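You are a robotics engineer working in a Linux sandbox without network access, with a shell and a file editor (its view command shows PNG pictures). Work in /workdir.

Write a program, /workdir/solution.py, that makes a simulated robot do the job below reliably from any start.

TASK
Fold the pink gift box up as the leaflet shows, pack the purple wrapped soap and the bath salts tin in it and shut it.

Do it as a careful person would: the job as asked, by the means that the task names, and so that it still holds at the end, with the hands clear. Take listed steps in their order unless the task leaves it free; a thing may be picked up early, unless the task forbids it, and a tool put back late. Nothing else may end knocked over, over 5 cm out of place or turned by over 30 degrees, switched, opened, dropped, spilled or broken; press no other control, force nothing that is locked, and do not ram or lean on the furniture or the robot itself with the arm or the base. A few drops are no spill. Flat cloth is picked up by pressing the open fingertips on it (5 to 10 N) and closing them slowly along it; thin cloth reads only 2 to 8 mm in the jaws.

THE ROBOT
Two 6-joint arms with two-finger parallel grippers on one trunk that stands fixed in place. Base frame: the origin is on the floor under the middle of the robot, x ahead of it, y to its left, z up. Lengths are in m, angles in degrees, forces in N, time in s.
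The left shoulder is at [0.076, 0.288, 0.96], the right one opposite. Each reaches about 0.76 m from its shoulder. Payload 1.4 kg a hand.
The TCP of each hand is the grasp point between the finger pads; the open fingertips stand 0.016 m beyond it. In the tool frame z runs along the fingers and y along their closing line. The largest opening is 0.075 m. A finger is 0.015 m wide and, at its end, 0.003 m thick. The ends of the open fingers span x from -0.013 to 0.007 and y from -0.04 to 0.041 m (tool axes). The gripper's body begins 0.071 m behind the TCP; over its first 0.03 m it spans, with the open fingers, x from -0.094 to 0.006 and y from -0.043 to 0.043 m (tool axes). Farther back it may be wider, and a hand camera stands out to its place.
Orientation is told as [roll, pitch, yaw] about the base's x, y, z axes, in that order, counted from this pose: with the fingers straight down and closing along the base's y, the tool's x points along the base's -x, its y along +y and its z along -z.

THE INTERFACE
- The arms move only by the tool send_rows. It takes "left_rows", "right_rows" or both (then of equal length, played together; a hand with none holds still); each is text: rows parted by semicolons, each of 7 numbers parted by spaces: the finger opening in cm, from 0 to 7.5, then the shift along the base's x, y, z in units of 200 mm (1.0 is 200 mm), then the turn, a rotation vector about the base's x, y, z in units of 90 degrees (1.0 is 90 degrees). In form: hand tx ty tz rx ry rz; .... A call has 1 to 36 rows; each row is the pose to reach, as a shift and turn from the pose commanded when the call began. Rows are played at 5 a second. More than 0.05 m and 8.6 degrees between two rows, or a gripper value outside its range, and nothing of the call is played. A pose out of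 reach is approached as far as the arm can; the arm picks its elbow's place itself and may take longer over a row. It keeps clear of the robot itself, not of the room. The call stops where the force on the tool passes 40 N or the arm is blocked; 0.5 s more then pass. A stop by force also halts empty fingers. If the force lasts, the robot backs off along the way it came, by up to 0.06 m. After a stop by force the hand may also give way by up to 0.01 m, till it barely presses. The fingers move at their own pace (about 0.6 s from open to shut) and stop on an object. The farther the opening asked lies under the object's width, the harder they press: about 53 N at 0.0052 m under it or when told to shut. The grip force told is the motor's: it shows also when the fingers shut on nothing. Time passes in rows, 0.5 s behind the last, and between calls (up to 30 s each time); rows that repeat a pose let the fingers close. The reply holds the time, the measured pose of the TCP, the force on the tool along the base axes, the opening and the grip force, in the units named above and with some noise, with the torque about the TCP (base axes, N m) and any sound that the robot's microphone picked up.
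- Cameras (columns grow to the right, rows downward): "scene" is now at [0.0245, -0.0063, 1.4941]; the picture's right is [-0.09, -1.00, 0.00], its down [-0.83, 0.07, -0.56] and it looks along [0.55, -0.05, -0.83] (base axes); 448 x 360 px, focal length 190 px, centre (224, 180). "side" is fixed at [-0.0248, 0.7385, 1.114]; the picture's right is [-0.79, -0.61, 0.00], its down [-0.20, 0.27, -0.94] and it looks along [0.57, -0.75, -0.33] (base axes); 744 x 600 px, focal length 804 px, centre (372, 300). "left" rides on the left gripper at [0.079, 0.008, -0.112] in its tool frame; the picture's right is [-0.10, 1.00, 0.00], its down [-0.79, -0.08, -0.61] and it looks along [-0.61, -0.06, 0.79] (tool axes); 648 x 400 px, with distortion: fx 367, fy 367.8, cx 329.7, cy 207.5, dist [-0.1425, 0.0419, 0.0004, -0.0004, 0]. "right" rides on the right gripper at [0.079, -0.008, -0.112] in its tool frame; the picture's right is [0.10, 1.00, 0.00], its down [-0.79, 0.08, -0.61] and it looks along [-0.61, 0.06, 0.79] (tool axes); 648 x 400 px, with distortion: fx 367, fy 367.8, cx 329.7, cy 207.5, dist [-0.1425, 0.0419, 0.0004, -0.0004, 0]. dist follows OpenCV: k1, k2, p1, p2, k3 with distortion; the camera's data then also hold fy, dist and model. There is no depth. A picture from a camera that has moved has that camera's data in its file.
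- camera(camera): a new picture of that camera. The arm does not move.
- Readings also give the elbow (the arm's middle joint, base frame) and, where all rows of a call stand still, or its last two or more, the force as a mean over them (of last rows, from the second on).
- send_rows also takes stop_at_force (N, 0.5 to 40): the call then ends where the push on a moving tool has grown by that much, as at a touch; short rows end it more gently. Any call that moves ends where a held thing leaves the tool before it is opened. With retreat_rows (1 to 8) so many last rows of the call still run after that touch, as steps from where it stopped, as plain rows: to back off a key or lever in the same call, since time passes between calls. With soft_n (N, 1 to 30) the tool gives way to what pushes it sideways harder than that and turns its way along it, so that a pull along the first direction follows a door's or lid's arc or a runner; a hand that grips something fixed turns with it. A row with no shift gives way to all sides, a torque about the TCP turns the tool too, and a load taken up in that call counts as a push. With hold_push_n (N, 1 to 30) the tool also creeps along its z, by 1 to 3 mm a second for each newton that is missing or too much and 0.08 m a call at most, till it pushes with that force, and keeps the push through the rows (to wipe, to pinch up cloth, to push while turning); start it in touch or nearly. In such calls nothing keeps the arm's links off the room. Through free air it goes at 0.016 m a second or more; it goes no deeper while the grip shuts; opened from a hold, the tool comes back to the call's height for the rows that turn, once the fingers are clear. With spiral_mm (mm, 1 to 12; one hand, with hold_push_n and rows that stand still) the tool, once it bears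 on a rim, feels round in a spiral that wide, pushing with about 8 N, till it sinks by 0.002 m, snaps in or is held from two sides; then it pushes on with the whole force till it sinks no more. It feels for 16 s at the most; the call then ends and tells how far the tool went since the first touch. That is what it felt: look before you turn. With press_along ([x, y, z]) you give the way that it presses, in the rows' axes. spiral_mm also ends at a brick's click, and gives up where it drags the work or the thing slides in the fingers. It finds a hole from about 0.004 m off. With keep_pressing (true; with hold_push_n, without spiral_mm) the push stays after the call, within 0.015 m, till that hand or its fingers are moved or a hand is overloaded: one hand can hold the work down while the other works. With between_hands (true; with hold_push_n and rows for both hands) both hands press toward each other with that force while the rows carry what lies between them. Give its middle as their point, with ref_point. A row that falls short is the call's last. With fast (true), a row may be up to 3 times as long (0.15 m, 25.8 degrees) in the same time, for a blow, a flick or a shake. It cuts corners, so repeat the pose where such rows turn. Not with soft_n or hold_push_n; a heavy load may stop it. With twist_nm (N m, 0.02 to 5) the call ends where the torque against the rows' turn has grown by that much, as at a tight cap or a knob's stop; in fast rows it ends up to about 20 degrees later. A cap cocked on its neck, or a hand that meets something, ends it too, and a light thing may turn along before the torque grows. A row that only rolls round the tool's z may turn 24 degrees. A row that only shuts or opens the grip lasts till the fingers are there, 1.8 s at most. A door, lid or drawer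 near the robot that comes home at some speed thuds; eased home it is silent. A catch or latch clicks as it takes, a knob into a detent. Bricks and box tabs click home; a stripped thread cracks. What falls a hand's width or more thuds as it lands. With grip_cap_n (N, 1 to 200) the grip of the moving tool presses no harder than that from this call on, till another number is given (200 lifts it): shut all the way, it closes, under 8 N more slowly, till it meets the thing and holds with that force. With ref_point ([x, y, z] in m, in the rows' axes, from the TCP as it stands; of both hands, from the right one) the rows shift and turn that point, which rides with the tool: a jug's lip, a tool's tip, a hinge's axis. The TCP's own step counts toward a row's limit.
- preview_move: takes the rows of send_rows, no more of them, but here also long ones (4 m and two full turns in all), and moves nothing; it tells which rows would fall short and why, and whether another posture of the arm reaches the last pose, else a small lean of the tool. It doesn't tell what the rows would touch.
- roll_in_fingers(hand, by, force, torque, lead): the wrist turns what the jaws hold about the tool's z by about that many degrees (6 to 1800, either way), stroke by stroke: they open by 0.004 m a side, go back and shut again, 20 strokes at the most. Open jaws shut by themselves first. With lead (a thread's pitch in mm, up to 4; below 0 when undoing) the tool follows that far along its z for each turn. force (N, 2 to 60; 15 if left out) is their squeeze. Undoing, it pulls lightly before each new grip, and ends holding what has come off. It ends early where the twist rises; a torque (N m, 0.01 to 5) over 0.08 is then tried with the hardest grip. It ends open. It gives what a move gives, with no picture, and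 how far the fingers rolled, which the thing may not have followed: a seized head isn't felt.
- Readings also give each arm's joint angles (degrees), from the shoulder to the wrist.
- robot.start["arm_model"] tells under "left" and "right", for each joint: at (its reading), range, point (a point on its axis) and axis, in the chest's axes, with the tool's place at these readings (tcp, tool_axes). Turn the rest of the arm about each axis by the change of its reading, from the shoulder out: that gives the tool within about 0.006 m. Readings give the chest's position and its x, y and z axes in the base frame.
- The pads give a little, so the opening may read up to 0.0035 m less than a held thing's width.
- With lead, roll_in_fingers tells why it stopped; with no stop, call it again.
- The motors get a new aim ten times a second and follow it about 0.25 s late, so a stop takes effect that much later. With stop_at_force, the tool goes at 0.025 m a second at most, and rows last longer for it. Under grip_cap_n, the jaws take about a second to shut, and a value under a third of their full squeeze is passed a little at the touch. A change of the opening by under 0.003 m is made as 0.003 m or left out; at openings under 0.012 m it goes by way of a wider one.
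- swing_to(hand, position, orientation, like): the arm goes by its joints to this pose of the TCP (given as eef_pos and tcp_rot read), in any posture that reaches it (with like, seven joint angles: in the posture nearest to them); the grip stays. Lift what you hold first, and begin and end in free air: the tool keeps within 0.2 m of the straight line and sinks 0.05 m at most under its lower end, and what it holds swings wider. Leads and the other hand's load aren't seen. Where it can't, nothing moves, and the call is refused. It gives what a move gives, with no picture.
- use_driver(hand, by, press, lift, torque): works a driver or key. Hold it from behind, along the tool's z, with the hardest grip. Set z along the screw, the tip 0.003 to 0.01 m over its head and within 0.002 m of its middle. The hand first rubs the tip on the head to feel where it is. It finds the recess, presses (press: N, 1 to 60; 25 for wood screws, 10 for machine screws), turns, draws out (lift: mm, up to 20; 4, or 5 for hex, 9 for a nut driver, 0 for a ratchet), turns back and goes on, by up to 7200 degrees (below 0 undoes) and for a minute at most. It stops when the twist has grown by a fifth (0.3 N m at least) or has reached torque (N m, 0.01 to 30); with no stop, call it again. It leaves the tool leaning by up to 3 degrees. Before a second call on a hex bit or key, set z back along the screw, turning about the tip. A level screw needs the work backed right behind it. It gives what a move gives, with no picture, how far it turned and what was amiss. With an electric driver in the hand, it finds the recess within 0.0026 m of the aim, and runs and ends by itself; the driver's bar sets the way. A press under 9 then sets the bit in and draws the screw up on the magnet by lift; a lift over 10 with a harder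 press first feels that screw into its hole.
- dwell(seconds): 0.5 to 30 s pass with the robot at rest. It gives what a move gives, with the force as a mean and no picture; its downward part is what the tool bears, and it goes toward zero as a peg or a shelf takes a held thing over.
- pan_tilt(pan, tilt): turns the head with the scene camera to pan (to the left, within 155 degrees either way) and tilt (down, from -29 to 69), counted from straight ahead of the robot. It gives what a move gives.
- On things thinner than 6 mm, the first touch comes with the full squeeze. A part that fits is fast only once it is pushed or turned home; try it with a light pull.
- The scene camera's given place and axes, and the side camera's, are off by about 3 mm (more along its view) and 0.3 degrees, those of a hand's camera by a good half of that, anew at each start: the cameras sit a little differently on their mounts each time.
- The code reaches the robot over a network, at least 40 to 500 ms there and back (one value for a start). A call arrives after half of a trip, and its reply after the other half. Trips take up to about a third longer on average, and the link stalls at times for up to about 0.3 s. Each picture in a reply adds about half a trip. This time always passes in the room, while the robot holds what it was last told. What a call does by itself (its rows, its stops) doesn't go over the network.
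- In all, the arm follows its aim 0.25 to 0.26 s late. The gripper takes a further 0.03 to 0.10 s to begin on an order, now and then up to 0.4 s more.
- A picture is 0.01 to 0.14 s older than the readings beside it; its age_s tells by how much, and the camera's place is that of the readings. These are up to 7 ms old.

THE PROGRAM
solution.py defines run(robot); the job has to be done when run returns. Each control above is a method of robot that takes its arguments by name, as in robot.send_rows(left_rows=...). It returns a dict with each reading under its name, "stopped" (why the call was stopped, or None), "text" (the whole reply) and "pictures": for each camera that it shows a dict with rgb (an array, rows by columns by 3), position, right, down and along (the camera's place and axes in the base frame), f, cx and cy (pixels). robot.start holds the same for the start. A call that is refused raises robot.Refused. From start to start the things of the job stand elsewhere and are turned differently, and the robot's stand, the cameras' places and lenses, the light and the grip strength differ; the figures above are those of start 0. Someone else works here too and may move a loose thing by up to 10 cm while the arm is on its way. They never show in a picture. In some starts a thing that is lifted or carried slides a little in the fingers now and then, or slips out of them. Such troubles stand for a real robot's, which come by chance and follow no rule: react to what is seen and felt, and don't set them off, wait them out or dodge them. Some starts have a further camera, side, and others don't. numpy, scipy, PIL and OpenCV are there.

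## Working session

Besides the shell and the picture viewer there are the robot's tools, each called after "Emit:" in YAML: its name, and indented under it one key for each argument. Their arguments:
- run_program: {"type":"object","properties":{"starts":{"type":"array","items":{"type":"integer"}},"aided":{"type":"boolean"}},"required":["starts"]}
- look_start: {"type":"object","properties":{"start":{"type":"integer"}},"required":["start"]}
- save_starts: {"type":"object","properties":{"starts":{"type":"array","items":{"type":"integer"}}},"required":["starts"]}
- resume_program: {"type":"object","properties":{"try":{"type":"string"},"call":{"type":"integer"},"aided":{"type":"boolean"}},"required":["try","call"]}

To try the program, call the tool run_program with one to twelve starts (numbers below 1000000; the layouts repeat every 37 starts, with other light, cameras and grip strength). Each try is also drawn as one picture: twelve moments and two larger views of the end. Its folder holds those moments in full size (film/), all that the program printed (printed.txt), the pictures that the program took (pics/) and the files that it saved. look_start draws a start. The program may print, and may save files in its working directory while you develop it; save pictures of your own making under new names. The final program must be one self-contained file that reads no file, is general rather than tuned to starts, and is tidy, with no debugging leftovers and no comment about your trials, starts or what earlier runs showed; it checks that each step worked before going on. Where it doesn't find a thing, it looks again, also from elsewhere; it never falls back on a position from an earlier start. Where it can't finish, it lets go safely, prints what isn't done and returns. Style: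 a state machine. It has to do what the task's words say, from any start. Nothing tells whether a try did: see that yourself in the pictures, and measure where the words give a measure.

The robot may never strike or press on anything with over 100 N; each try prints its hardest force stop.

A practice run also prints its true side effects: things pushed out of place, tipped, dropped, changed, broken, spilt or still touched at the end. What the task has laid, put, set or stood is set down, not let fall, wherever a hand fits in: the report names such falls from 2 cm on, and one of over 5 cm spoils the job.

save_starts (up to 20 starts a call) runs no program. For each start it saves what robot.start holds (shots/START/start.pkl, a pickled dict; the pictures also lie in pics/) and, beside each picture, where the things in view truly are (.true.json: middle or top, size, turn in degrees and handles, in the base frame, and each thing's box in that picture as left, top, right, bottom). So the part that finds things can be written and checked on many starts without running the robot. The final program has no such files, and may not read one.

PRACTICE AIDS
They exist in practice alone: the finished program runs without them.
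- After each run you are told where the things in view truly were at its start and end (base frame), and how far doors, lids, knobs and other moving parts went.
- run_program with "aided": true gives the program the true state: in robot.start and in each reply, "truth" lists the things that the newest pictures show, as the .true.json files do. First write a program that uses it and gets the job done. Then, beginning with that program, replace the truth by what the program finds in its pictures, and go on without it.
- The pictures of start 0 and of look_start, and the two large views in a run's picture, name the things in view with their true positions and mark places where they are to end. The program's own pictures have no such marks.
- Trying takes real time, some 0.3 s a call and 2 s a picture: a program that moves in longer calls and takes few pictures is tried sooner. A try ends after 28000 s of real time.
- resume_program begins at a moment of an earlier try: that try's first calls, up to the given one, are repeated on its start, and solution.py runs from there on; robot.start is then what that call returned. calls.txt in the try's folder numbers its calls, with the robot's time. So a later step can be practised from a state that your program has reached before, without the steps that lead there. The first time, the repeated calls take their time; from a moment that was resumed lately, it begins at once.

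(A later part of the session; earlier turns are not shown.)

```bash
cd /workdir && tail -3 src/60_bench.py && head -32 src/80_job.py && cat src/75_pack.py && cat src/35_room.py
```

```text
    weights = np.array([np.linalg.inv(np.linalg.cholesky(fit.covariance[OWN:, OWN:] + unmodelled)) for fit in fits])
    values = least_squares(lambda x: np.r_[misfits(x).ravel(), x / prior], values, loss='soft_l1', f_scale=2, x_scale=prior).x
    return values, np.sqrt(np.mean(misfits(values) ** 2, 1))
# ---------------------------------------------------------------- the state machine

class Job:
    """Each state is a method that returns the next state."""

    def __init__(self, robot):
        self.bench = Bench(Rig(robot))
        self.tries, self.before, self.met = collections.Counter(), {}, set()
        self.skills, self.skill, self.picks, self.leg = [], None, None, None
        self.legs = self.setbacks = self.surveys = 0

    def run(self):
        state = self.start
        while state:
            try:
                state = state()
            except (Setback, ArithmeticError, LookupError, ValueError, cv2.error) as setback:
                state = self.after(setback, state)

    def after(self, setback, state):
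        """The state to go on with when another has failed."""
        print(f'Setback: {setback}')
        self.setbacks += 1
        if state == self.give_up:
            return None
        if self.setbacks > 30:
            return self.give_up
        return self.survey if state in (self.start, self.survey, self.look, self.recover) else self.recover

    def start(self):
        for arm in self.bench.arms.values():
            arm.swing(HOME[arm.hand])
# ---------------------------------------------------------------- packing and shutting

class Pack:
    """Lifts a gift and sets it down in its half of the box."""
    PATIENCE = 5

    def __init__(self, gift):
        self.gift, self.label = gift, f'pack the {gift.name}'

    def grip(self, o):
        """The tool's pose on the gift, and the gift's place in the tool once the pads have squared it up."""
        gift, level = self.gift, turn(EZ * np.radians(o.roll))
        R = turn(EY * np.radians(o.lean)) @ DOWN
        canted = gift.place[:3, :3] @ level @ turn(EX * np.radians(o.cant))
        deep = gift.size[2] - 0.004 - gift.size[1] / 2 * abs(way(o.cant).imag) - 0.005 * abs(way(o.lean).imag)
        pose = tip_at(canted @ R, gift.place[:3, 3] - EZ * deep)
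        return pose, inv(pose) @ frame(canted, gift.place[:3, 3])

    def takes(self, bench):
        gift = self.gift

        def trace(o):
            pose, o.cost = self.grip(o)[0], abs(o.cant) / 40 + abs(o.lean) / 150
            return [raised(backed(pose, 0.02), 0.04), pose]

        options = choices(roll=range(0, 360, 20 if gift.round else 180), lean=(0, -12, 12, -25, 25, -38, 38),
                          cant=(0,) if gift.round else (0, -6, 6, -12, 12))
        ways = Ways(options, trace, [], 0.068, ignore=('tray', gift.name))
        return [o for arm in bench.arms.values() for o in bench.planner.picks(ways, arm, np.eye(4))]

    def setting(self, box, o):
        spot = np.array([o.half * (36 if self.gift.round else 31), 5, 2.5]) * MM + EZ * self.gift.size[2]
        return box.place @ frame(turn(EZ * np.radians(o.end)), spot) @ inv(self.grip(o)[1])

    def ways(self, bench):
        halves = [-np.sign(gift.spot[0]) for gift in bench.gifts if gift.spot is not None] or (1, -1)
        options = [SimpleNamespace(roll=o.roll, lean=o.lean, cant=o.cant, cost=o.cost, hand=o.arm.hand, errand=o.poses, half=half, end=end)
                   for o in self.takes(bench) for half in halves for end in ((0, 180) if self.gift.round else (90, -90))]

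        def trace(o):
            pose = self.setting(bench.box, o)
            o.support = apply(pose, TIP)
            return [raised(pose, 0.062), pose]

        return Ways(options, trace, [bench.box] * 2, self.gift.size[1] + 0.01, touch=('base',), shun=bench.box)

    def plans(self, bench):
        return [[self.ways(bench)], *Shut().plans(bench)]

    def aim(self, bench, o):
        """Hovers over the gift, and follows it till the hand's camera has it where it is expected."""
        gift = self.gift
        for _ in range(3):
            bench.travel(o.arm, raised(backed(self.grip(o)[0], 0.02), 0.04))
            before, found = gift.place, gift.find([o.arm.picture()], gift.place[:3, 3], 0.025)
            change = 0 if gift.round or found is None else (heading(found) - heading(before) + 90) % 180 - 90
            if found is None or abs(change) > 15:
                break
            gift.place = lying(*found[:2, 3], heading(before) + change, found[2, 3])
            if np.linalg.norm(found[:3, 3] - before[:3, 3]) < 0.01:
                return
        raise Setback(f'the {gift.name} is not where it was')

    def do(self, bench, o):
        arm, gift = o.arm, self.gift
        bench.approach(arm, raised(self.setting(bench.box, o), 0.08), 0.068)
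        seen_at_box = arm.chain
        bench.planner.things.pop(gift.name, None)
        bench.hunted = gift
        self.aim(bench, o)
        pose, held = self.grip(o)
        arm.go(backed(pose, 0.02), pose, step=0.012, hold=1)
        arm.settle()
        arm.go(Key(opening=0.0), hold=7, grip_cap_n=gift.force)
        if not -0.006 < arm.width() - gift.size[1] < 0.009:
            raise Setback(f'the {gift.name} is not in the fingers')
        arm.load = apply(held, Block(np.eye(4), -gift.size * [0.5, 0.5, 1], gift.size * [0.5, 0.5, 0]).grid(3))
        arm.go(raised(pose, 0.03), step=0.012, carrying=True)
        pose = self.setting(bench.box, o)
        bench.travel(arm, raised(pose, 0.062))
        arm.chain = seen_at_box
        arm.go(raised(pose, 0.05), pose, step=0.01, hold=1, carrying=True)
        arm.go(Key(push=-2 * EZ), hold=1, carrying=True)
        if arm.miss()[2] < -0.012:
            arm.go(Key(raised(pose, 0.062), push=NONE), step=0.012, carrying=True)
            bench.travel(arm, raised(self.grip(o)[0], 0.03))
            raise Setback(f'the {gift.name} does not go in')
        arm.load, gift.place = None, pose @ held
        arm.go(Key(opening=gift.size[1] + 0.01, push=NONE), hold=3, grip_cap_n=200)
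        arm.go(raised(pose, 0.08), step=0.015)


class Pull:
    """Hooks a gift that is too far off to be gripped, and draws it nearer."""
    PATIENCE = 3

    def __init__(self, gift):
        self.gift, self.label = gift, f'draw the {gift.name} nearer'

    def poses(self, o):
        place = self.gift.place @ frame(turn(EZ * np.radians(o.roll)))
        R = place[:3, :3] @ turn(EX * np.radians(o.lean)) @ turn(EZ * o.flip * np.pi / 2) @ DOWN
        return [tip_at(R, apply(place, np.array([0, y, z]) * MM)) for y, z in ((42, 30), (42, -11), (-30, -11), (-20, 30))]

    def plans(self, bench):
        def trace(o):
            o.cost, o.errand = o.lean / 150, self.poses(o)
            return o.errand

        away = [roll for roll in (0, 180) if self.gift.place[:2, 1] @ self.gift.place[:2, 3] * way(roll).real > 0]
        options = choices(roll=away, flip=FLIPS, lean=(10, 20, 30, 40, 50))
        return [[Ways(options, trace, [], 0.045, ignore=('tray', self.gift.name), shun=bench.box)]]

    def do(self, bench, o):
        poses, bench.hunted = self.poses(o), self.gift
        bench.travel(o.arm, poses[0], 0.045)
        o.arm.go(*poses[1:], step=0.008)


class Shut:
    """One hand swings the lid over, while the other keeps the box from sliding and then tucks the flap in."""
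    label, PATIENCE = 'shut the lid', 6
    # Angles of the back wall and the lid, the place on the lid that is pushed (mm), and the hand's lean.
    SWING = [(72, 18, 110, 35), (84, 28, 92, 35), (90, 40, 72, 35), (90, 52, 65, 35), (90, 63, 64, 35),
             (90, 72, 65, 30), (90, 80, 66, 26), (90, 90, 66, 21)]

    @staticmethod
    def state(box, wall, lid, flap=None):
        return box.bent({'back wall': wall, 'lid': lid, 'flap': box.angle['flap'] if flap is None else flap})

    def swing(self, box):
        """States of the box, with the place of the leading fingertip and the lean of its hand."""
        wall, lid = box.angle['back wall'], box.angle['lid']
        if lid > 25:
            first = [(box, box.behind('lid', 0, 190, off), 35) for off in (45, 12, -2)]
        else:
            half = self.state(box, max(wall, (wall + 72) / 2), max(lid, (lid + 18) / 2))
            first = [(state, state.point(0, 255.6, -1.5, 'lid') + box.place[:3, :3] @ [0, off, -0.015], 35)
                     for state, off in ((box, 0.04), (box, 0.01), (half, 0.008))]
        states = [self.state(box, max(w, wall), max(a, min(lid, 63))) for w, a, _, _ in self.SWING]
        return first + [(state, state.behind('lid', 0, 122.7 + (y if lid <= 25 else min(y, 67)), -2), lean)
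                        for state, (_, _, y, lean) in zip(states, self.SWING)]

    @staticmethod
    def pushing(box, o, point, lean):
        H = box.hinge('back wall')
        x, _, z = apply(inv(H), point) / MM
        return astride(H, o, 90 - lean, x + 1j * z, inner_tip(o, 0.078))

    def tuck(self, box):
        """States of the box, with the place of the shut fingertips."""
        over, on_flap = self.state(box, 90, 63), [self.state(box, 90, *angles) for angles in ((63,), (63, 85), (63, 114), (72, 110))]
        return ([(box, box.point(0, -100, 60))] + [(over, box.point(0, y, z)) for y, z in ((-77, 42), (-112, 55), (-110, 105))]
                + [(state, state.behind('flap', 0, 284.6, off)) for state, off in zip(on_flap, (6, 0, 0, 0))])

    def plans(self, bench):
        box = bench.box
        swing, tuck = self.swing(box), self.tuck(box)
        swing = swing[:8:-1] + swing[:9]

        def trace(o):
            o.cost, o.support = abs(o.tilt) / 150, box.point(0, 0, 0)
            return [self.pushing(box, o, point, lean) for _, point, lean in swing]

        holder = Ways(choices(flip=FLIPS, tilt=TILTS, y=[0]), trace, [state for state, _, _ in swing], 0.075,
                      skip=(*BACK_EARS, 'back wall', 'lid', 'flap'))
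        worker = Ways(fingertip_options(), lambda o: [tip_at(box.place[:3, :3] @ o.R, point) for _, point in tuck],
                      [state for state, _ in tuck], 0.0, touch=('flap', *FRONT))
        return [[worker, holder]]

    @staticmethod
    def sink(arm):
        """Presses harder, little by little, till the fingertip is down at its aim."""
        while arm.miss()[2] < 0 and arm.push[2] > -9:
            arm.go(Key(push=arm.push - EZ), hold=1)

    def do(self, bench, o, holder):
        arm, other, rig = o.arm, holder.arm, bench.rig
        R = bench.box.place[:3, :3] @ o.R
        bench.approach(arm, tip_at(R, self.tuck(bench.box)[0][1]), 0.0)
        bench.approach(other, self.pushing(bench.box, holder, *self.swing(bench.box)[0][1:]), 0.075)
        box = bench.box
        swing = [self.pushing(box, holder, point, lean) for _, point, lean in self.swing(box)]
        tuck, back, rest = [tip_at(R, point) for _, point in self.tuck(box)], box.place[:3, 1], box.angle['flap']
        bench.expect({'back wall': 89, 'lid': 91, 'flap': 87}, {'back wall': 52, 'lid': 45, 'flap': rest},
                     {'back wall': 85, 'lid': 65, 'flap': rest}, low=-15, high=8)
        arm.go(tuck[1], step=0.01)
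        other.contact = inner_tip(holder, 0.075)
        other.go(swing[1], step=0.01)
        pushes = ((0.5, 0), (1, 0), (1.5, 0), (2, 0.5), (1.5, 1), (1, 1.5))
        other.go(*(Key(pose, push=-back * a - EZ * b) for pose, (a, b) in zip(swing[2:], pushes)), Key(push=-1.5 * EZ), step=0.008, hold=1)
        arm.go(*tuck[2:5], step=0.012)
        other.contact, trims = inner_tip(holder, -0.075), {arm: NONE, other: NONE}
        for lid, flap, pose in [(63, angle, swing[7]) for angle in np.linspace(rest, 114, 5)[1:]] + [(72, 112, swing[8])]:
            state = self.state(box, 90, lid, flap)
            push = state.frames['flap'][:3, 2] * 0.1 * (flap - rest)
            servo(rig, {arm: Key(tip_at(R, state.behind('flap', 0, 284.6)), push=push),
                        other: Key(pose, push=-back * (0.5 + 0.8 * push @ back) - 1.5 * EZ)}, trims)
        other.contact = inner_tip(holder, 0.075)
        other.go(Key(swing[9], push=other.push * [1, 1, 0] - 3 * EZ), step=0.004, hold=1)
        self.sink(other)
        rig.move({arm: [Key(push=NONE), shift(-0.03 * back) @ arm.aim()], other: [Key(push=other.push * EZ - back), Key()]}, step=0.01)
        other.go(Key(swing[10], push=-back - 2.5 * EZ), step=0.004, hold=2)
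        self.sink(other)
        rig.wait(30)
        other.go(Key(push=NONE), backed(other.aim(), 0.05), step=0.01)
# ---------------------------------------------------------------- finding the furniture, the box and the gifts

LEAFLET = SimpleNamespace(width=0.425, height=0.26, back=0.15)
TRAY = np.array([0.19, 0.14])


def patch(xs, ys):
    return np.array([(x, y, 0.0) for x in xs for y in ys])


def template(*parts):
    """Points and weights from pairs of points and their weight in all."""
    return np.vstack([p for p, _ in parts]), np.concatenate([np.full(len(p), w / len(p)) for p, w in parts])


def woodiness(view):
    r, g, b = view.colours(1.0)
    return np.clip(((r + g) / 2 - b - 48) / 15, -1, 1) * view.clear


def find_table(views):
    """Frame of the table's near edge, where the dark floor ends."""
    along = np.linspace(-0.45, 0.45, 40)
    images = [np.clip((view.colours(1.0)[0] - 135) / 50, -1, 1) * view.clear for view in views]
    parts = template((patch((0.006, 0.02, 0.04), along), 1), (patch((-0.006, -0.02, -0.04), along), -1))
    return search(views, images, *parts, lying(0.3, 0, 0, TABLE), (0.2, 0), 12, turn_step=3)


def find_leaflet(views, table):
    """Frame of the leaflet's foot: paper beyond it, wood before and beside it."""
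    half = LEAFLET.width / 2
    sheet = patch((0.03, 0.1, 0.25, 0.5), np.linspace(0.008 - half, half - 0.008, 14))
    beside = patch((0.03, 0.1, 0.25, 0.4), (-half - 0.01, -half - 0.025, half + 0.01, half + 0.025))
    sheet, beside = (p[:, :1] * [LEAFLET.back, 0, LEAFLET.height] + p * EY for p in (sheet, beside))
    parts = template((sheet, -1), (beside, 0.4), (patch((-0.008, -0.022), np.linspace(-half, half, 16)), 0.6))
    return search(views, [woodiness(view) for view in views], *parts, table @ shift((0.4, 0, 0)), (0.14, 0.35), 24, 0.015)


def outline(size, beyond, count=8):
    x, y = np.asarray(size) / 2 + beyond
    return np.r_[patch((-x, x), np.linspace(-y, y, count)), patch(np.linspace(-x, x, count), (-y, y))]


def find_tray(views, near, reach):
    """Frame of the tray: a rectangle that hides the wood."""
    parts = template((outline(TRAY, -0.008), -0.7), (outline(TRAY, -0.03), -0.3), (outline(TRAY, 0.009), 1))
    return search(views, [woodiness(view) for view in views], *parts, near, reach, 90, 0.015, 10)


def leaflet_corners(leaflet):
    return apply(leaflet, [(t * LEAFLET.back, y * LEAFLET.width / 2, t * LEAFLET.height) for t in (0, 1) for y in (-1, 1)])


def find_box(view, box, table):
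    """Fits the box, folded as it is, to the scene camera's view of the whole table."""
    starts = [relocate([view], box.at(lying(table[0, 3] + 0.15, 0.1, yaw)), (0.2, 0.42), 45, (0.02, 9)) for yaw in range(0, 360, 90)]
    fits = [refine([view], start, 0.01, dict.fromkeys(PANELS, 0.1), (1e-5, 1e-3), (4, 3, 2)) for start in starts]
    return max(fits, key=lambda fit: fit.score)


def ring(radius, count=16):
    return np.array([(p.real, p.imag, 0) for p in radius * way(np.arange(count) * 360 / count)])


class Gift:
    """A thing to pack. tint tells its colour from all others, and marks is the pattern of that colour on its top."""

    def __init__(self, name, size, force, tint, marks):
        self.name, self.size, self.force, self.tint, self.marks = name, np.array(size), force, tint, marks
        self.round = size[0] == size[1]
        # Its place on the table, or where it lies in the box's frame once it is packed.
        self.place = self.spot = None

    def find(self, views, near, reach):
        """The frame of its top, if the views show it."""
        images = [np.clip(self.tint(*view.colours(1.2)), -1, 1) * view.clear for view in views]
        near = lying(*near[:2], 0, TABLE + 0.003 + self.size[2])
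        place, score = search(views, images, *self.marks, near, reach, 0 if self.round else 90, 0.008, 10)
        return place if score > 0.45 else None

    def block(self):
        return Block(self.place, -self.size * [0.5, 0.5, 1], self.size * [0.5, 0.5, 0])


def gifts():
    soap = np.array([0.084, 0.052])
    return [Gift('purple wrapped soap', (*soap, 0.02), 15, lambda r, g, b: (np.minimum(b - g, 2 * (b - r) + 15) - 22) / 10,
                 template((outline(soap, -0.003), 1), (outline(soap, 0.022), -0.3), (outline(soap, -0.017), -0.3))),
            Gift('bath salts tin', (0.056, 0.056, 0.021), 40, lambda r, g, b: (g - r - 13) / 8,
                 template((ring(0.023), 1), (ring(0.017), 0.3), (ring(0.031), -1)))]
```

```bash
cd /workdir && sed -n 1,300p src/70_skills.py
```

```text
# ---------------------------------------------------------------- holding and moving the box
# A skill gives plans: the ways of its worker and its holder, then those of later steps that should suit the same place.
# An option o has a flip (which finger is the inner one), a tilt along its crease and a place y (mm) on it.

FLIPS = (1, -1)
TILTS = (-30, -15, 0, 15, 30)


def astride(H, o, plane, point, at=TIP):
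    """The tool in a plane that stands on the crease H, with its point at on point (mm outward + 1j mm upward)."""
    F, tilt = bend(plane)[:3, :3], way(o.tilt)
    z, y = -(tilt.real * F[:, 0] + tilt.imag * F[:, 1]), o.flip * F[:, 2]
    R = H[:3, :3] @ np.array([np.cross(y, z), y, z]).T
    return frame(R, apply(H, np.array([point.real, o.y, point.imag]) * MM) - R @ at)


def inner_tip(o, opening):
    return TIP + EY * o.flip * opening / 2


def tip_at(R, point):
    return frame(R, point - R @ TIP)


@functools.cache
def postures():
    return [(lean, turn(np.radians(lean) * np.array([d.real, d.imag, 0])) @ turn(EZ * roll) @ DOWN)
            for lean in (0, 14, 28, 40, 52) for d in way(np.arange(16 if lean else 1) * 22.5) for roll in np.arange(12) * np.pi / 6]


def fingertip_options():
    """Orientations, in the box's frame, for pushing with the shut fingertips."""
    return [SimpleNamespace(R=R, cost=lean / 300) for lean, R in postures()]


def side_options(sides, places, tilts=(-40, -20, 0, 20, 40)):
    """Grips on side walls. Places and tilts count toward the lid."""
    options = choices(side=sides, flip=FLIPS, tilt=tilts, y=places)
    for o in options:
        o.cost, rearward = abs(o.tilt) / 200, CREASES[o.side][1, 1]
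        o.tilt, o.y = o.tilt * rearward, o.y * rearward
    return options


def on_side(box, o):
    return astride(box.hinge(o.side), o, box.angle[o.side], 30 * way(box.angle[o.side]))


def side_ways(options, boxes):
    """Ways to grip a side and keep it while the box passes through these states."""
    def trace(o):
        poses = [on_side(box, o) for box in boxes]
        o.support = apply(poses[0], TIP)
        return [backed(poses[0], 0.045), *poses]

    return Ways(options, trace, [boxes[0], *boxes], 0.026, touch=SIDES)


def take_hold(bench, o, pose_on, opening=0.028):
    bench.approach(o.arm, backed(pose_on(bench.box, o), 0.045), opening)
    o.arm.go(pose_on(bench.box, o), step=0.012, hold=1)
    o.arm.settle(1, 0.0015)
    o.arm.go(Key(opening=0.0), hold=3)


def let_go(arm, opening=0.022, distance=0.05):
    arm.go(Key(opening=opening, push=NONE), hold=2, grip_cap_n=200)
    arm.go(backed(arm.aim(), distance), step=0.015)


def servo(rig, goals, trims, rounds=3, within=0.003):
    """Moves arms to their keys, and trims their pushes till their fingertips are there."""
    for _ in range(rounds):
        rig.move({arm: [key._replace(push=key.push + trims[arm])] for arm, key in goals.items()}, step=0.004)
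        if max(np.linalg.norm(arm.miss()) for arm in goals) < within:
            break
        for arm in goals:
            trims[arm] = np.clip(trims[arm] + arm.miss() * [120, 120, 300], -4, 4)


class Carry:
    """Slides the box over the table, by a side wall or, while it is flat, under the open fingertips."""

    @staticmethod
    def pressing(box, o):
        R = box.place[:3, :3] @ turn(EZ * np.radians(o.roll)) @ turn(EY * np.radians(o.lean)) @ DOWN
        return tip_at(R, box.point(0, 0, 1.5))

    def grips(self, box):
        sides = [name for name in SIDES if box.angle[name] > 60]
        if sides:
            return side_ways(side_options(sides, (0,), np.arange(-40, 41, 20) - box.angle['base'] / 2), [box])

        def trace(o):
            o.side, o.cost, o.support = None, abs(o.lean) / 150, box.point(0, 0, 0)
            return [self.pressing(box, o)]

        return Ways(choices(roll=range(0, 360, 30), lean=(-40, -20, 0, 20, 40)), trace, [box], 0.075, touch=('base',))

    def do(self, bench, o):
        arm = o.arm
        if o.side:
            take_hold(bench, o, on_side)
            pose = arm.aim()
            arm.go(*(raised(move @ pose, 0.003) for move in o.moves), o.moves[-1] @ pose, step=0.015, turn_step=3.5, carrying=True)
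            let_go(arm)
        else:
            bench.approach(arm, raised(self.pressing(bench.box, o), 0.06), 0.075)
            pose = self.pressing(bench.box, o)
            arm.go(raised(pose, 0.01), step=0.015)
            arm.go(pose, Key(push=-9 * EZ), step=0.004)
            drags = np.diff([apply(move @ pose, TIP) for move in o.moves], axis=0)
            arm.go(*(Key(move @ pose, push=-9 * EZ + 3 * drag / (np.linalg.norm(drag) + 0.003))
                     for move, drag in zip(o.moves[1:], drags)), step=0.012, turn_step=2.5, hold=1)
            bench.box = bench.box.at(shift(-arm.miss() * [1, 1, 0]) @ bench.box.place)
            arm.go(Key(arm.pose(), push=-4 * EZ), Key(push=NONE), raised(arm.pose(), 0.07), step=0.015)
        bench.box = bench.box.at(o.moves[-1] @ bench.box.place)


# ---------------------------------------------------------------- folding

class Stroke:
    """Pins the card with one fingertip and folds a flap with the other.

    A low flap is pinched by its edge, and rises as the hand leans. It springs back by more than half, but after a stroke
    or two it is steep enough to slide on the pad, and the closing finger sweeps it over.
    """
    # Length of the flap, places along it, and how far it must go over in order to rest where it should.
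    FLAPS = {'side': (51.2, (-36, -12, 12, 36), 137), 'wing': (43.4, (-12, 0, 12), 166), 'flap': (42.4, (-24, 0, 24), 108)}
    # The hand's outward lean (its dip) when the outer fingertip grazes the table, and when it is beyond the table's edge.
    GRAZE, BEYOND = 2.8, 8
    PATIENCE = 12

    def __init__(self, name):
        self.name, self.label = name, f'fold the {name}'
        self.length, self.places, self.top = self.FLAPS[name.split()[-1]]

    def edge(self, angle, behind):
        """The flap's edge as seen from a pin that is so far behind the crease (mm outward + 1j mm upward)."""
        return (self.length - 1.5j) * way(angle) + behind - 1.5j

    def behind(self, angle, opening):
        return opening - self.edge(angle, 0).real

    @staticmethod
    def rest(angle):
        """Where a flap comes to rest that was folded so far."""
        return 0.62 * (angle - 10)

    def lift(self, start, dip, most, behind):
        """Steps of the flap's angle, the hand's lean and its opening (mm), while the edge sticks to the pad."""
        angles = np.linspace(start, start + 75, 151)
        edges = self.edge(angles, behind)
        leans = np.degrees(np.angle(edges) - np.arcsin(np.clip((edges[0] * way(dip)).imag / np.abs(edges), -1, 1)))
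        return np.c_[angles, leans, (edges * way(-leans)).real][leans <= most][::-10][::-1]

    def sweep(self, start, most, behind):
        """The same while the edge slides up the pad, till at last the fingertip bears on the flap's back."""
        steps = []
        for angle in np.linspace(start, self.top, int(max(self.top - start, 0) / 5) + 2):
            lean = np.clip(angle - 80, 0, most)
            opening = (self.edge(angle, behind) * way(-lean)).real
            if angle > 90 + lean:
                opening = (behind * way(angle).imag + 1.5 + 1.5 * way(angle).real) / way(angle - lean).imag
            if steps and (opening < 7 or angle > 90 + lean and abs(opening * way(lean) - behind) < 13):
                break
            steps.append((angle, lean, opening))
        return np.array(steps)

    def pin(self, box):
        return -23 * EZ - 4 * box.hinge(self.name)[:3, 0]

    def key(self, box, o, lean, opening, height=0, wider=0):
        pose = astride(box.hinge(self.name), o, 90 + lean, -o.behind - 0.3 * wider + 1.5j, inner_tip(o, (opening + wider) * MM))
        return Key(backed(pose, height * MM), (opening + wider) * MM)

    def opened(self, box, o, height=0):
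        """The open hand astride the flap."""
        opening = self.edge(box.angle[self.name], o.behind).real
        return self.key(box, o, -o.dip, opening, height, min(74.5 - opening, 18))

    def hovering(self, box, o):
        return self.opened(box, o, 32 + self.edge(box.angle[self.name], 0).imag)

    def plans(self, bench):
        box, mosts = bench.box, (20, 28, 36, 44)
        start, H = box.angle[self.name], box.hinge(self.name)
        behind, dips = min(52, self.behind(start, 64)), (0,) if start > 20 else (self.GRAZE, self.BEYOND)
        paths = {(dip, most): self.sweep(start, most, behind) if start > 25 else self.lift(start, dip, most, behind)
                 for dip in dips for most in mosts}

        def trace(o):
            o.behind, path = behind, paths[o.dip, o.most]
            gain = self.rest(path[-1, 0]) - start
            o.cost = abs(o.tilt) / 150 + abs(o.y) / 500 + o.most / 1000 + 0.5 * (o.dip == self.GRAZE and start < 12)
            o.cost += (self.top - path[-1, 0]) / 60 if start > 25 else np.interp(gain, (2, 5, 9, 17), (3, 0.6, 0.3, 0))
            pin, near, far = (apply(H, np.array([(x - behind, o.y + y, 0) for y in (-7, 7)]) * MM) for x in (0, 60, 76))
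            o.support = [pin.mean(0), far.mean(0)] if o.dip == self.GRAZE else pin
            if o.dip == self.BEYOND:
                o.void = near
            return [self.hovering(box, o).pose, *(self.key(box, o, *path[i, 1:]).pose for i in (0, len(path) // 2, -1))]

        return [[Ways(choices(flip=FLIPS, tilt=TILTS, y=self.places, dip=dips, most=mosts), trace, [box] * 4, 0.065,
                      skip=family(self.name) | {parent(self.name)}, press=self.pin(box))]]

    def felt(self, box, o):
        """The hand's lean, and how far its pin is behind the crease (mm), as the arm's readings have them."""
        pose = inv(box.hinge(self.name)) @ o.arm.pose()
        return np.degrees(np.arctan2(pose[0, 2], -pose[2, 2])), -apply(pose, inner_tip(o, o.arm.width()))[0] / MM

    def pin_down(self, box, o, aim):
        """Sets the pin on the card. A grazing fingertip is trimmed till it is on the table, yet light enough to slide."""
        arm, lean = o.arm, -o.dip
        arm.go(self.opened(box, o, 8)._replace(push=NONE), step=0.015, hold=1)
        arm.settle(1, 0.002)
        arm.contact = inner_tip(o, arm.opening)
        arm.go(self.opened(box, o), Key(push=self.pin(box)), step=0.004)
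        o.behind += np.clip(self.felt(box, o)[1] - o.behind, -6, 7)
        NOTE('down', self, o, box)
        for _ in range(4 if o.dip == self.GRAZE else 0):
            error = aim - self.felt(box, o)[0]
            if abs(error) > 0.6:
                lean += np.clip(error, -0.9, 0.9)
                arm.go(self.key(box, o, lean, arm.opening / MM))
        return lean

    def squeeze(self, box, o, steps, **options):
        """Moves through steps of lean and opening while the pad bears on the edge with a force that the pin can hold."""
        o.arm.contact = inner_tip(o, steps[0][1] * MM)
        keys = [self.key(box, o, lean, opening)._replace(opening=(opening - 7) * MM) for lean, opening in steps]
        o.arm.go(*keys, step=0.02, turn_step=8, grip_cap_n=10, **options)

    def do(self, bench, o):
        arm = o.arm
        bench.approach(arm, *self.hovering(bench.box, o)[:2])
        box, start = bench.box, bench.box.angle[self.name]
        lean = self.pin_down(box, o, bench.random.uniform(-1.9, -1.3))
        bench.expect({self.name: start}, high=50)
        if start < 42:
            self.squeeze(box, o, [(lean, self.edge(start if o.dip else 52, o.behind).real)], hold=4 if o.dip else 7)
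            NOTE('seize', self, o, box)
        if start >= 42 or not o.dip and arm.width() / MM < self.edge(48, o.behind).real:
            path = self.sweep(max(start, 65), o.most, o.behind)
            arm.contact = inner_tip(o, path[:, 2].mean() * MM)
            arm.go(*(self.key(box, o, *step) for step in path[:, 1:]), step=0.02, turn_step=8, hold=2, grip_cap_n=200)
        else:
            o.behind = np.clip(self.behind(start, arm.width() / MM), o.behind - 5, o.behind + 5)
            path = self.lift(start, o.dip, o.most, o.behind)
            self.squeeze(box, o, path[1:, 1:], hold=1)
        top, lean, opening = path[-1]
        NOTE(f'top {top:.0f}', self, o, box)
        bench.expect({self.name: max(start, self.rest(top))}, high=20)
        bench.rig.wait(15 if top > self.top - 15 else 4)
        back = np.linspace((lean, opening), (min(lean, 12), min(self.edge(start, o.behind).real + 15, 74)), 7)[1:]
        arm.go(*(self.key(box, o, *step) for step in back), Key(push=NONE), self.key(box, o, *back[-1], 70))


class Ear:
    """One hand holds the opposite side while the other turns an ear in."""
    PATIENCE = 4

    def __init__(self, name, top):
        self.name, self.top, self.label = name, top, f'fold the {name}'

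    def on_ear(self, box, o, angle=None):
        angle = box.angle[self.name] if angle is None else angle
        return astride(box.hinge(self.name), o, angle, 44 * way(angle))

    def plans(self, bench):
        box, up = bench.box, np.sign(bench.box.hinge(self.name)[2, 1])
        angles = np.linspace(box.angle[self.name], self.top, 6)

        def trace(o):
            poses = [self.on_ear(box, o, angle) for angle in angles]
            # The finger that ends between the ear and the side needs room there, and more if its broad half is toward the crease.
            broad = poses[0][:3, 0] @ (box.hinge(self.name) @ bend(angles[0]))[:3, 0] > 0
            from_crease = 44 + 26 / np.tan(np.radians(o.tilt * up)) - (15 if broad else 6.5)
            o.cost = abs(o.tilt * up - 85) / 100 + float(shortfall((from_crease * way(self.top).imag - 9) / 3))
            return [backed(poses[0], 0.045), *poses]

        worker = Ways(choices(flip=FLIPS, tilt=up * np.array([55, 65, 75, 85, 95, 105, 115]), y=[3 * up]), trace, [box] * 7, 0.02,
                      skip=(self.name, parent(self.name)))
        return [[worker, side_ways(side_options([opposite(parent(self.name))], (-25, 0, 20)), [box])]]

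    def do(self, bench, o, holder):
        take_hold(bench, holder, on_side)
        take_hold(bench, o, self.on_ear, 0.024)
        box, rest = bench.box, 0.56 * self.top
        bench.expect({self.name: rest}, high=20)
        o.arm.go(*(self.on_ear(box, o, angle) for angle in np.linspace(box.angle[self.name], self.top, 30)[1:]), hold=1)
        bench.rig.wait(15)
        o.arm.go(*(self.on_ear(box, o, angle) for angle in np.linspace(self.top, rest, 12)[1:]))
        let_go(o.arm, 0.02)
        let_go(holder.arm)


def tuck_in(arm, pose_at):
    """Squeezes the rolled front wall, which brings its tabs over their slots, and drags them in with the sliding pads."""
    for height in (24, 12, 24, 8, 22):
        arm.go(Key(pose_at(height), 0.018, NONE), step=0.004, hold=1, grip_cap_n=200)
```

```bash
cd /workdir && sed -n 300,520p src/70_skills.py; cat src/30_vision.py
```

```text
        arm.go(Key(pose_at(height), 0.018, NONE), step=0.004, hold=1, grip_cap_n=200)
        arm.go(Key(opening=0.0), hold=5)
        if arm.width() < 0.012:
            before = arm.pose()[2, 3]
            arm.go(Key(push=-20 * EZ), hold=1)
            for force in (16, 10, 6):
                arm.go(Key(), hold=3, grip_cap_n=force)
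            arm.go(Key(arm.pose(), push=NONE))
            if arm.pose()[2, 3] < before - 0.006:
                return


class RollFront:
    """Raises the front wall and rolls it over the ears, in one sweep of a fingertip.

    A step is the inner fingertip's place (mm), the hand's plane, its opening (mm) and its push, all round the front crease.
    """
    label, PATIENCE = 'roll the front wall in', 5
    ROLLED = dict(zip(FRONT, (90, 76, 103)))
    SPRUNG = [dict(zip(FRONT, (wall, curl, curl))) for wall in (25, 47, 68) for curl in (5, 28, 52, 85)]
    NARROWING = (-25 + 24j, 90, 25, 0), (-19 + 24j, 90, 18, 0)

    @staticmethod
    def curled(box):
        return box.angle['wall top'] + box.angle['inner wall'] > 70

    @staticmethod
    def over(curl):
        reach, opening = (np.interp(curl, (0, 45, 105, 120, 150), values) for values in ((36, 36, 36, 37, 44), (0, 55, 55, 52, 37)))
        return 51.1j + 6.7 * way(90 + curl / 2) + (reach - 3j) * way(90 + curl), 90, opening, 5j * way(90 + curl)

    @staticmethod
    def cupping(wall, off=0, back=0):
        """The outer fingertip is behind a curled wall, and the inner one on the curl."""
        plane = max(45, wall - 12)
        outer = (np.interp(wall - plane, (3, 12), (44, 37)) - (3 + off) * 1j) * way(wall) + back * way(plane)
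        return outer + (48 + off) * way(plane + 90), plane, 45 + off, 2.5j * way(wall) * (not off)

    def steps(self, box):
        """The steps that get behind the wall, those that raise it most of the way, and those that bring its top over."""
        wall = box.angle['front wall']
        if self.curled(box):
            return ([self.cupping(wall, 6, back) for back in (50, 20, 0)], [self.cupping(a) for a in np.linspace(wall, 78, 5)],
                    [self.cupping(a) for a in (84, 91)])
        up = [((90 - 3j) * way(a), 55 + 35 * max(0, a - 30) / 60, 0, 2.2j * way(a)) for a in range(15, 91, 15)]
        return ([(point, 55, 0, 0) for point in (150 + 60j, 135 + 40j, 115 + 14j, 88 + 8j)], up[:5],
                up[5:] + [self.over(curl) for curl in range(15, 91, 15)])

    @staticmethod
    def key(H, o, point, plane, opening, push):
        pose = astride(H, o, plane, point, inner_tip(o, (opening + 3) * MM))
        return Key(pose, opening * MM, H[:3, :3] @ [np.real(push), 0, np.imag(push)])

    def plans(self, bench):
        box, (under, up, over) = bench.box, self.steps(bench.box)
        sweep = [under[0], under[-1], up[2], over[0], self.over(60), self.over(105), (-10 + 10j, 90, 7, 0)]

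        def trace(o):
            o.cost = abs(o.tilt) / 60 + abs(o.y) / 150
            return [self.key(box.hinge('front wall'), o, *step).pose for step in sweep]

        worker = Ways(choices(flip=FLIPS, tilt=TILTS, y=(-30, -15, 0, 15, 30)), trace, [box] * len(sweep), 0.045,
                      skip=(*FRONT, *FRONT_EARS, 'base'))
        holds = side_options(SIDES, (0, 10, 20))
        for o in holds:
            o.cost += max(72 - box.angle[opposite(o.side)], 0) / 8 * (box.angle[opposite(o.side)] < box.angle[o.side])
        rolling = [box.bent({**dict.fromkeys(SIDES + FRONT_EARS, 89), **dict(zip(FRONT, (90, curl, 8)))}) for curl in (0, 15, 30, 55, 90)]
        return [[worker, side_ways(holds, [box, box.bent({'base': 10}), *rolling])]]

    def do(self, bench, o, holder):
        """The held side leans out, so that the rising wall gets under its ear, and is then stood up for the roll."""
        def place():
            moved = other.pose() @ inv(other.aim()) @ offset @ box.place
            return lying(*moved[:2, 3], heading(moved))

        def keys(*steps):
            return [self.key(box.at(place()).hinge('front wall'), o, *step) for step in steps]

        arm, other, curled = o.arm, holder.arm, self.curled(bench.box)
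        take_hold(bench, holder, on_side)
        bench.box = bench.box.bent({holder.side: 85 if curled else 73})
        other.go(Key(on_side(bench.box, holder), push=-2 * EZ), step=0.005)
        bench.approach(arm, *self.key(bench.box.hinge('front wall'), o, *self.steps(bench.box)[0][0])[:2])
        box, level, offset = bench.box, other.aim(), other.aim() @ inv(other.pose())
        under, up, over = self.steps(box)
        bench.expect({**self.ROLLED, **dict.fromkeys(FRONT_EARS + SIDES, 88)},
                     *({**dict.fromkeys(FRONT_EARS + SIDES, 77), **front} for front in self.SPRUNG),
                     {name: box.angle[name] for name in FRONT + FRONT_EARS + SIDES}, low=-10, high=10)
        under = keys(*under[1:])
        if box.angle['front wall'] < 20:
            other.go(box.bent({'base': 10}).frames['base'] @ inv(box.frames['base']) @ level, turn_step=3, hold=1)
        arm.go(*under, step=0.012)
        other.go(level, Key(push=-10 * EZ), turn_step=3)
        arm.go(*keys(*up), step=0.008)
        other.go(on_side(box.bent({holder.side: 89}), holder) @ inv(on_side(box, holder)) @ level, turn_step=3)
        arm.go(*keys(*over), step=0.008, hold=1)
        if np.linalg.norm(arm.miss()[:2]) > 0.025:
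            raise Setback('the front wall is stuck')
        for curl in (105, 120, 135, 150):
            for down in (5, 5, 8, 12, 16, 20):
                arm.go(*keys((*self.over(curl)[:3], -1j * down)), step=0.008, hold=1)
                if arm.miss()[2] > -0.005:
                    break
                arm.go(*keys((*self.over(curl - 25)[:3], -2j)), step=0.008)
        arm.go(*keys(*self.NARROWING), step=0.004, hold=1)
        bench.box = bench.box.at(place())
        tuck_in(arm, lambda height: LockFront.pose(bench.box, o, -3.4 + height * 1j))
        let_go(arm, 0.03, 0.085)
        let_go(other)


class LockFront:
    """Presses on the rolled wall till its tabs are home. While they have not clicked, it is squeezed first."""
    label, PATIENCE = 'click the front wall home', 5

    @staticmethod
    def pose(box, o, point):
        return astride(box.hinge('front wall'), o, 90, point)

    def plans(self, bench):
        def trace(o):
            o.cost, o.support = abs(o.tilt) / 50, bench.box.point(0, -67, 0)
            return [self.pose(bench.box, o, -4 + height * 1j) for height in (90, 55, 12)]

        return [[Ways(choices(flip=FLIPS, tilt=TILTS, y=[0]), trace, [bench.box] * 3, 0.03, skip=FRONT + FRONT_EARS)]]

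    def do(self, bench, o):
        def pose(point):
            return self.pose(bench.box, o, point)

        arm, across = o.arm, bench.box.place[:3, 1]
        bench.approach(arm, pose(-4 + 90j), 0.036)
        bench.expect(dict.fromkeys(FRONT, 90), RollFront.ROLLED, *RollFront.SPRUNG, low=-20, high=20)
        if bench.rig.clicks < 2:
            arm.go(pose(-4 + 60j), pose(-3.4 + 24j), step=0.012, hold=1)
            arm.settle()
            tuck_in(arm, lambda height: pose(-3.4 + height * 1j))
            bench.box = bench.box.at(shift((apply(arm.pose(), TIP) - bench.box.point(0, -68.1, 0)) @ across * across) @ bench.box.place)
            arm.go(Key(opening=0.024), hold=2, grip_cap_n=200)
        arm.go(pose(-4 + 74j), step=0.015, hold=1)
        arm.go(Key(opening=0.0), hold=3)
        arm.go(pose(-5 + 57j), step=0.005, hold=1)
        arm.settle()
        arm.go(pose(-5 + 53j), step=0.003)
        for force in (10, 20):
            arm.go(Key(push=-force * EZ), hold=2)
        arm.go(Key(push=NONE), pose(-5 + 100j))
        bench.pressed += 1


class RaiseBack:
    """Folds the back wall up by pinning the lid and tipping the rest over onto it. The lid stays flat for its own folds."""
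    label, PATIENCE = 'fold the back wall up', 4

    @staticmethod
    def tipped(box, angle):
        return box.bent({'base': angle, 'back wall': 0, 'lid': 0})

    def pushing(self, box, o, angle, off=0):
        R = box.place[:3, :3] @ turn(-EX * np.radians(0.4 * angle)) @ o.R
        return tip_at(R, self.tipped(box, angle).behind('front wall', 0, -107.5, off))

    @staticmethod
    def pinning(box, o, height=0):
        return tip_at(box.place[:3, :3] @ o.R, box.point(0, 200, 1.5 + height, 'lid'))

    def plans(self, bench):
        box = bench.box
        angles = np.linspace(box.angle['base'] + box.angle['back wall'], 90, 5)

        def pin(o):
            o.support = box.point(0, 200, 0)
            return [self.pinning(box, o, 60), self.pinning(self.tipped(box, 90), o)]

        worker = Ways(fingertip_options(), lambda o: [self.pushing(box, o, angles[0], 25), *(self.pushing(box, o, a) for a in angles)],
                      [self.tipped(box, a) for a in (angles[0], *angles)], 0.0, touch=FRONT)
        return [[worker, Ways(fingertip_options()[::2], pin, [box, self.tipped(box, 90)], 0.0, touch=('lid',))]]

    def do(self, bench, o, holder):
        arm, other = o.arm, holder.arm
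        bench.approach(other, self.pinning(bench.box, holder, 60), 0.0)
        box = bench.box
        start = box.angle['base'] + box.angle['back wall']
        states = [box.bent({'back wall': box.angle['back wall'] * t, 'lid': box.angle['lid'] * t}) for t in (1, 0.7, 0.4, 0)]
        other.go(self.pinning(box, holder, 8), step=0.02)
        other.go(*(self.pinning(state, holder) for state in states), Key(push=-15 * EZ), step=0.005)
        bench.box = self.tipped(box, start)
        bench.approach(arm, self.pushing(box, o, start, 25), 0.0)
        box = bench.box
        bench.fixed['back wall'] = 0
        bench.expect({'base': 50, 'lid': 1}, {'base': 0, 'back wall': 40, 'lid': 3}, low=-20, high=20)

        def key(angle):
            return Key(self.pushing(box, o, angle), push=self.tipped(box, angle).frames['base'][:3, 1] * (1 + 5 * angle / 90))

        arm.go(*(key(angle) for angle in np.linspace(start, 90, 10)), step=0.01)
        servo(bench.rig, {arm: key(91)}, {arm: NONE}, 5)
        bench.rig.wait(25)
        arm.go(*(Key(self.pushing(box, o, angle), push=NONE) for angle in (80, 65, 50, 40)), self.pushing(box, o, 40, 30), step=0.01)
        other.go(Key(push=NONE), self.pinning(box, holder, 60), step=0.02)


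class SetDown:
    """Stands the tipped box on its base again."""
    label, PATIENCE = 'stand the box on its base', 3

    @staticmethod
    def states(box, count):
        return [box.bent({'base': box.angle['base'] * (1 - t), 'back wall': box.angle['base'] * t}) for t in np.linspace(0, 1, count)]

    def plans(self, bench):
        return [[side_ways(side_options(SIDES, (-20, 0), (-45, -35, -25, -15)), self.states(bench.box, 3))]]

    def do(self, bench, o):
        take_hold(bench, o, on_side)
        states = self.states(bench.box, 8)
        bench.fixed['base'], bench.box = 0, states[-1]
        bench.expect({name: bench.box.angle[name] for name in ('back wall', 'lid')}, states[0].angle, low=-20, high=10)
        o.arm.go(*(on_side(state, o) for state in states[1:]), turn_step=3, hold=1)
        let_go(o.arm)
# ---------------------------------------------------------------- fitting the card to pictures

class View:
    """A picture freed of its lens distortion, with the pose that its camera is believed to have."""

    def __init__(self, picture, pose):
        rgb, self.pose, self.f = picture['rgb'], pose, picture['f']
        centre = np.array([picture['cx'], picture['cy']]) - 0.5
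        lens = np.array([[self.f, 0, centre[0]], [0, picture.get('fy', self.f), centre[1]], [0, 0, 1]])
        border = np.array([48, 24]) * ('dist' in picture)
        self.centre, self.size = centre + border, np.array(rgb.shape[1::-1]) + 2 * border
        plain = np.array([[self.f, 0, self.centre[0]], [0, self.f, self.centre[1]], [0, 0, 1]])
        maps = cv2.initUndistortRectifyMap(lens, np.array(picture.get('dist', np.zeros(5)), float), None, plain,
                                           tuple(map(int, self.size)), cv2.CV_32FC1)
        self.rgb = cv2.remap(rgb, *maps, cv2.INTER_LINEAR, borderMode=cv2.BORDER_REPLICATE)
        self.clear = cv2.remap(np.pad(np.ones(np.subtract(rgb.shape[:2], 6), np.uint8), 3), *maps, cv2.INTER_NEAREST)
        r, g, b = self.colours(0.7)
        # Where the light burns the card out it is white, not pink.
        white, dark, purple = np.maximum(b - 205, 0), np.maximum(60 - r, 0), np.maximum(b - r - 20, 0)
        self.pink = np.clip(r + b - 2 * g + 0.8 * white - 0.5 * dark - 6 * purple, -25, 70)

    def colours(self, blur):
        return cv2.split(cv2.GaussianBlur(self.rgb.astype(np.float32), (0, 0), blur))

    def project(self, points):
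        """Pixels and depths."""
        p = apply(inv(self.pose), points)
        return p[..., :2] / np.maximum(p[..., 2:], 0.01) * self.f + self.centre, p[..., 2]

    def rays(self, pixels):
        return np.c_[(pixels - self.centre) / self.f, np.ones(len(pixels))] @ self.pose[:3, :3].T

    def on_level(self, pixels, z):
        rays = self.rays(pixels)
        return self.pose[:3, 3] + rays * ((z - self.pose[2, 3]) / np.minimum(rays[:, 2:], -1e-3))

    @staticmethod
    def read(image, pixels):
        rows = np.asarray(pixels, np.float32).reshape(-1, pixels.shape[-2], 2)
        if not rows.size:
            return np.zeros(pixels.shape[:-1], image.dtype)
        parts = [cv2.remap(image, rows[i:i + 30000], None, cv2.INTER_LINEAR) for i in range(0, len(rows), 30000)]
        return np.concatenate(parts).reshape(pixels.shape[:-1])

    def hide(self, points, margin=5):
        """Leaves out the part of the picture that a convex thing with these points covers."""
        pixels, depth = self.project(points)
        if (depth > 0.02).sum() > 2:
            hull = cv2.convexHull(np.clip(pixels[depth > 0.02], -3000, 3000).astype(np.int32))
            cv2.fillConvexPoly(self.clear, hull, 0)
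            cv2.polylines(self.clear, [hull], True, 0, 2 * margin)

    def edges(self, box, every=1):
        """The rim points at which this view should see pink end, each with the way out of the pink."""
        eye, R = self.pose[:3, 3], box.stack[RIM.panel[::every], :3, :3]
        up, out = np.r_[R[:, :, 2], -R[:, :, 2]], np.tile(np.einsum('nij,nj->ni', R, RIM.out[::every]), (2, 1))
        points = np.tile(box.rim[::every], (2, 1)) + up * HALF_CARD * MM
        pixels, depth = self.project(points)
        facing = np.maximum(np.sum(up * (eye - points), 1), np.sum(out * (eye - points), 1)) > 0
        i = np.flatnonzero(facing & (depth > 0.04) & (self.read(self.clear, pixels) > 0))
        along = self.project(points[i] + MM * np.cross(up[i], out[i]))[0] - pixels[i]
        scale = np.linalg.norm(along, axis=1) + 1e-9
        across = along[:, ::-1] * [1, -1] / scale[:, None]
        near, pink = (v.reshape(4, -1) for v in box.cast(eye, self.rays(np.vstack([pixels[i] + d * across for d in (-1, 1, -6, 6)]))))
        keep = (pink[0] != pink[1]) & (pink[2] != pink[3]) & (near[:2].max(0) * (depth[i] - 0.004) < 1) & (scale * depth[i] > 0.25 * MM * self.f)
        i, across = i[keep], (across * np.where(pink[:1].T, 1, -1))[keep]
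        return SimpleNamespace(point=points[i], pixel=pixels[i], depth=depth[i], across=across,
                               panel=np.tile(RIM.panel[::every], 2)[i],
                               length=np.tile(RIM.length[::every], 2)[i] * scale[keep] * every / MM)

    def steps(self, edges, reach):
        """Offsets across the edges, and by how much the pink drops at each."""
        offsets = np.arange(-reach - 1.5, reach + 1.51, 0.5)
        line = edges.pixel[:, None] + offsets[:, None] * edges.across[:, None]
        along = edges.across[:, None, ::-1] * [1, -1]
        pink = np.mean([self.read(self.pink, line + t * along) for t in (-4, -2, 0, 2, 4)], 0)
        seen = self.read(self.clear, line)
        drop = (pink[:, :-6] + pink[:, 1:-5] - pink[:, 5:-1] - pink[:, 6:]) / 2
        return offsets[3:-3], drop * seen[:, :-6] * seen[:, 6:]

    def odds(self):
        """From -1 where there is no card to 1 where there is."""
        return np.clip((cv2.GaussianBlur(self.pink, (0, 0), 1.2) - 17) / 12, -1, 1) * self.clear

    def agreement(self, box, every=2):
        """Pixels of the card's edges that the picture bears out, less those that it does not, plus pink covered."""
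        edges = self.edges(box, every)
        offsets, drop = self.steps(edges, 2.5)
        found = (np.minimum(drop / 28, 1) * (1 - (offsets / 4) ** 2)).max(1, initial=0)
        grid = np.mgrid[4:self.size[0]:8, 4:self.size[1]:8].reshape(2, -1).T
        grid = grid[self.clear[grid[:, 1], grid[:, 0]] > 0]
        pink = box.cast(self.pose[:3, 3], self.rays(grid))[1]
        return edges.length @ (found - 0.4) + 2.5 * self.odds[grid[pink, 1], grid[pink, 0]].sum()


def search(views, images, points, weights, place, reach, swing, step=0.012, turn_step=8.0):
    """The place near a given one at which the weighted points gather the most of the images."""
    x, y, yaw = *place[:2, 3], heading(place)
    for _ in range(3):
        xs, ys, yaws = (c + np.arange(-np.ceil(r / s), np.ceil(r / s) + 1) * s for c, r, s in (
            (x, np.ravel(reach)[0], step), (y, np.ravel(reach)[-1], step), (yaw, swing, turn_step)))
        spots = np.array([(a, b, 0) for a in xs for b in ys])[:, None]
        scores = np.array([sum(view.read(image, view.project(apply(lying(0, 0, a, place[2, 3]), points) + spots)[0])
                               for view, image in zip(views, images)) @ weights for a in yaws])
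        i, j = np.unravel_index(scores.argmax(), scores.shape)
        x, y, yaw = *spots[j, 0, :2], yaws[i]
        reach, swing, step, turn_step = step, min(swing, turn_step), step / 3, turn_step / 3
    return lying(x, y, yaw, place[2, 3]), scores.max() / np.abs(weights).sum()


def relocate(views, box, reach, swing, steps=(0.01, 6), skip=()):
    """Finds the box, folded as it is, after it has moved."""
    keep = ~np.isin(RIM.panel, [PANELS.index(name) for name in skip])
    inward = np.einsum('nij,nj->ni', box.stack[RIM.panel, :3, :3], RIM.out) * 0.004
    points = apply(inv(box.place), (box.rim - inward)[keep])[::4]
    images = [np.minimum(view.odds, 2 * view.odds) for view in views]
    return box.at(search(views, images, points, np.ones(len(points)), box.place, reach, swing, *steps)[0])


OWN = 3 + len(PANELS)


def sensitivity(view, box, e):
    """How far each edge point moves across its edge (pixels) with the box's place, its hinges and the view's pose."""
    H = np.array([box.hinge(name) for name in PANELS])
    slope = np.c_[e.across * view.f, -np.sum(e.across * (e.pixel - view.centre), 1)] / e.depth[:, None] @ view.pose[:3, :3].T
    moments = np.cross(e.point[:, None] - H[:, :3, 3], slope[:, None])
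    return np.c_[slope[:, :2], np.cross(e.point - box.place[:3, 3], slope)[:, 2],
                 -np.einsum('nki,ki->nk', moments, H[:, :3, 1]) * CARRIES[e.panel],
                 -slope, -np.cross(e.point - view.pose[:3, 3], slope)]


def spreads(slide, hinges, wobble, views=1):
    return np.r_[slide, slide, slide / 0.15, np.radians([hinges[name] for name in PANELS]),
                 np.tile(np.repeat([wobble[0], np.radians(wobble[1])], 3), views)]


def foreseen(view, box, wobble):
    """The information that a view would give on the box's place and hinges, and its number of edge points."""
    J = sensitivity(view, box, view.edges(box, 2))
    N = J.T @ J + np.diag(spreads(np.inf, dict.fromkeys(PANELS, np.inf), wobble) ** -2.0)
    return N[:OWN, :OWN] - N[:OWN, OWN:] @ np.linalg.solve(N[OWN:, OWN:], N[OWN:, :OWN]), 2 * len(J)


def refine(views, box, slide, hinges, wobble, reaches=(14, 8, 5, 3)):
    """Fits the box's place, its hinges and the views' poses to the edges in the views.

    slide (m), hinges (degrees per panel) and wobble (m and degrees) say how far these may be off. The result
    holds the box, corrected copies of the views, how many edge points were found and which panels were not.
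    """
    views, spread = [copy.copy(view) for view in views], spreads(slide, hinges, wobble, len(views))
    prior, total = np.diag(spread ** -2.0), np.zeros(len(spread))
    for reach in reaches:
        rows, drops, panels = [], [], []
        for v, view in enumerate(views):
            e = view.edges(box)
            offsets, drop = view.steps(e, reach)
            J = np.zeros((len(drop), len(spread)))
            J[:, np.r_[:OWN, OWN + 6 * v:OWN + 6 * v + 6]] = sensitivity(view, box, e)
            rows.append(J), drops.append(drop), panels.append(e.panel)
        J, drop, panels, step = np.vstack(rows), np.vstack(drops), np.concatenate(panels), np.zeros(len(spread))
        peak = np.pad((drop[:, 1:-1] >= drop[:, :-2]) & (drop[:, 1:-1] > drop[:, 2:]), ((0, 0), (1, 1)))
        strength, each = peak * np.clip(drop / 25 - 0.25, 0, 1), np.arange(len(drop))
        for window in np.geomspace(reach, max(0.8, reach / 4), 6):
            match = strength / (1 + ((offsets - (J @ step)[:, None]) / window) ** 2) ** 2
            j = np.clip(match.argmax(1), 1, len(offsets) - 2)
            a, b, c = (drop[each, j + d] for d in (-1, 0, 1))
            target = offsets[j] + 0.5 * np.clip(0.5 * (a - c) / np.minimum(a - 2 * b + c, -1e-6), -1, 1)
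            weighted = J.T * match[each, j] / (1.5 * window) ** 2
            normal = weighted @ J + prior
            step = np.linalg.solve(normal, weighted @ target - prior @ total)
        total += step
        box = Box(lying(*box.place[:2, 3] + step[:2], heading(box.place) + np.degrees(step[2])),
                  {name: box.angle[name] + d for name, d in zip(PANELS, np.degrees(step[3:OWN]))})
        for view, d in zip(views, step[OWN:].reshape(-1, 6)):
            view.pose = shift(d[:3]) @ about(view.pose[:3, 3], d[3:]) @ view.pose
    found, covariance = (strength[each, j] > 0.2) & (np.abs(target - J @ step) < 1.5), np.linalg.inv(normal)
    hits, tries = np.bincount(panels, found, len(PANELS)), np.bincount(panels, minlength=len(PANELS))
    return SimpleNamespace(box=box, views=views, count=found.sum(), expected=len(found), covariance=covariance,
                           share=found.sum() / max(len(found), 1), score=sum(view.agreement(box) for view in views),
                           doubt=dict(zip(PANELS, np.degrees(np.sqrt(np.diag(covariance)[3:OWN])))),
                           missed=[name for name, hit, n in zip(PANELS, hits, tries) if hit < 0.45 * n - 3])


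def scan(views, box, name, low, high):
    """The box with one hinge at the angle that agrees best with the views."""
    trials = [box.bent({name: angle}) for angle in np.arange(low, high + 1, 3.0)]
    return max(trials, key=lambda trial: sum(view.agreement(trial) for view in views))
```

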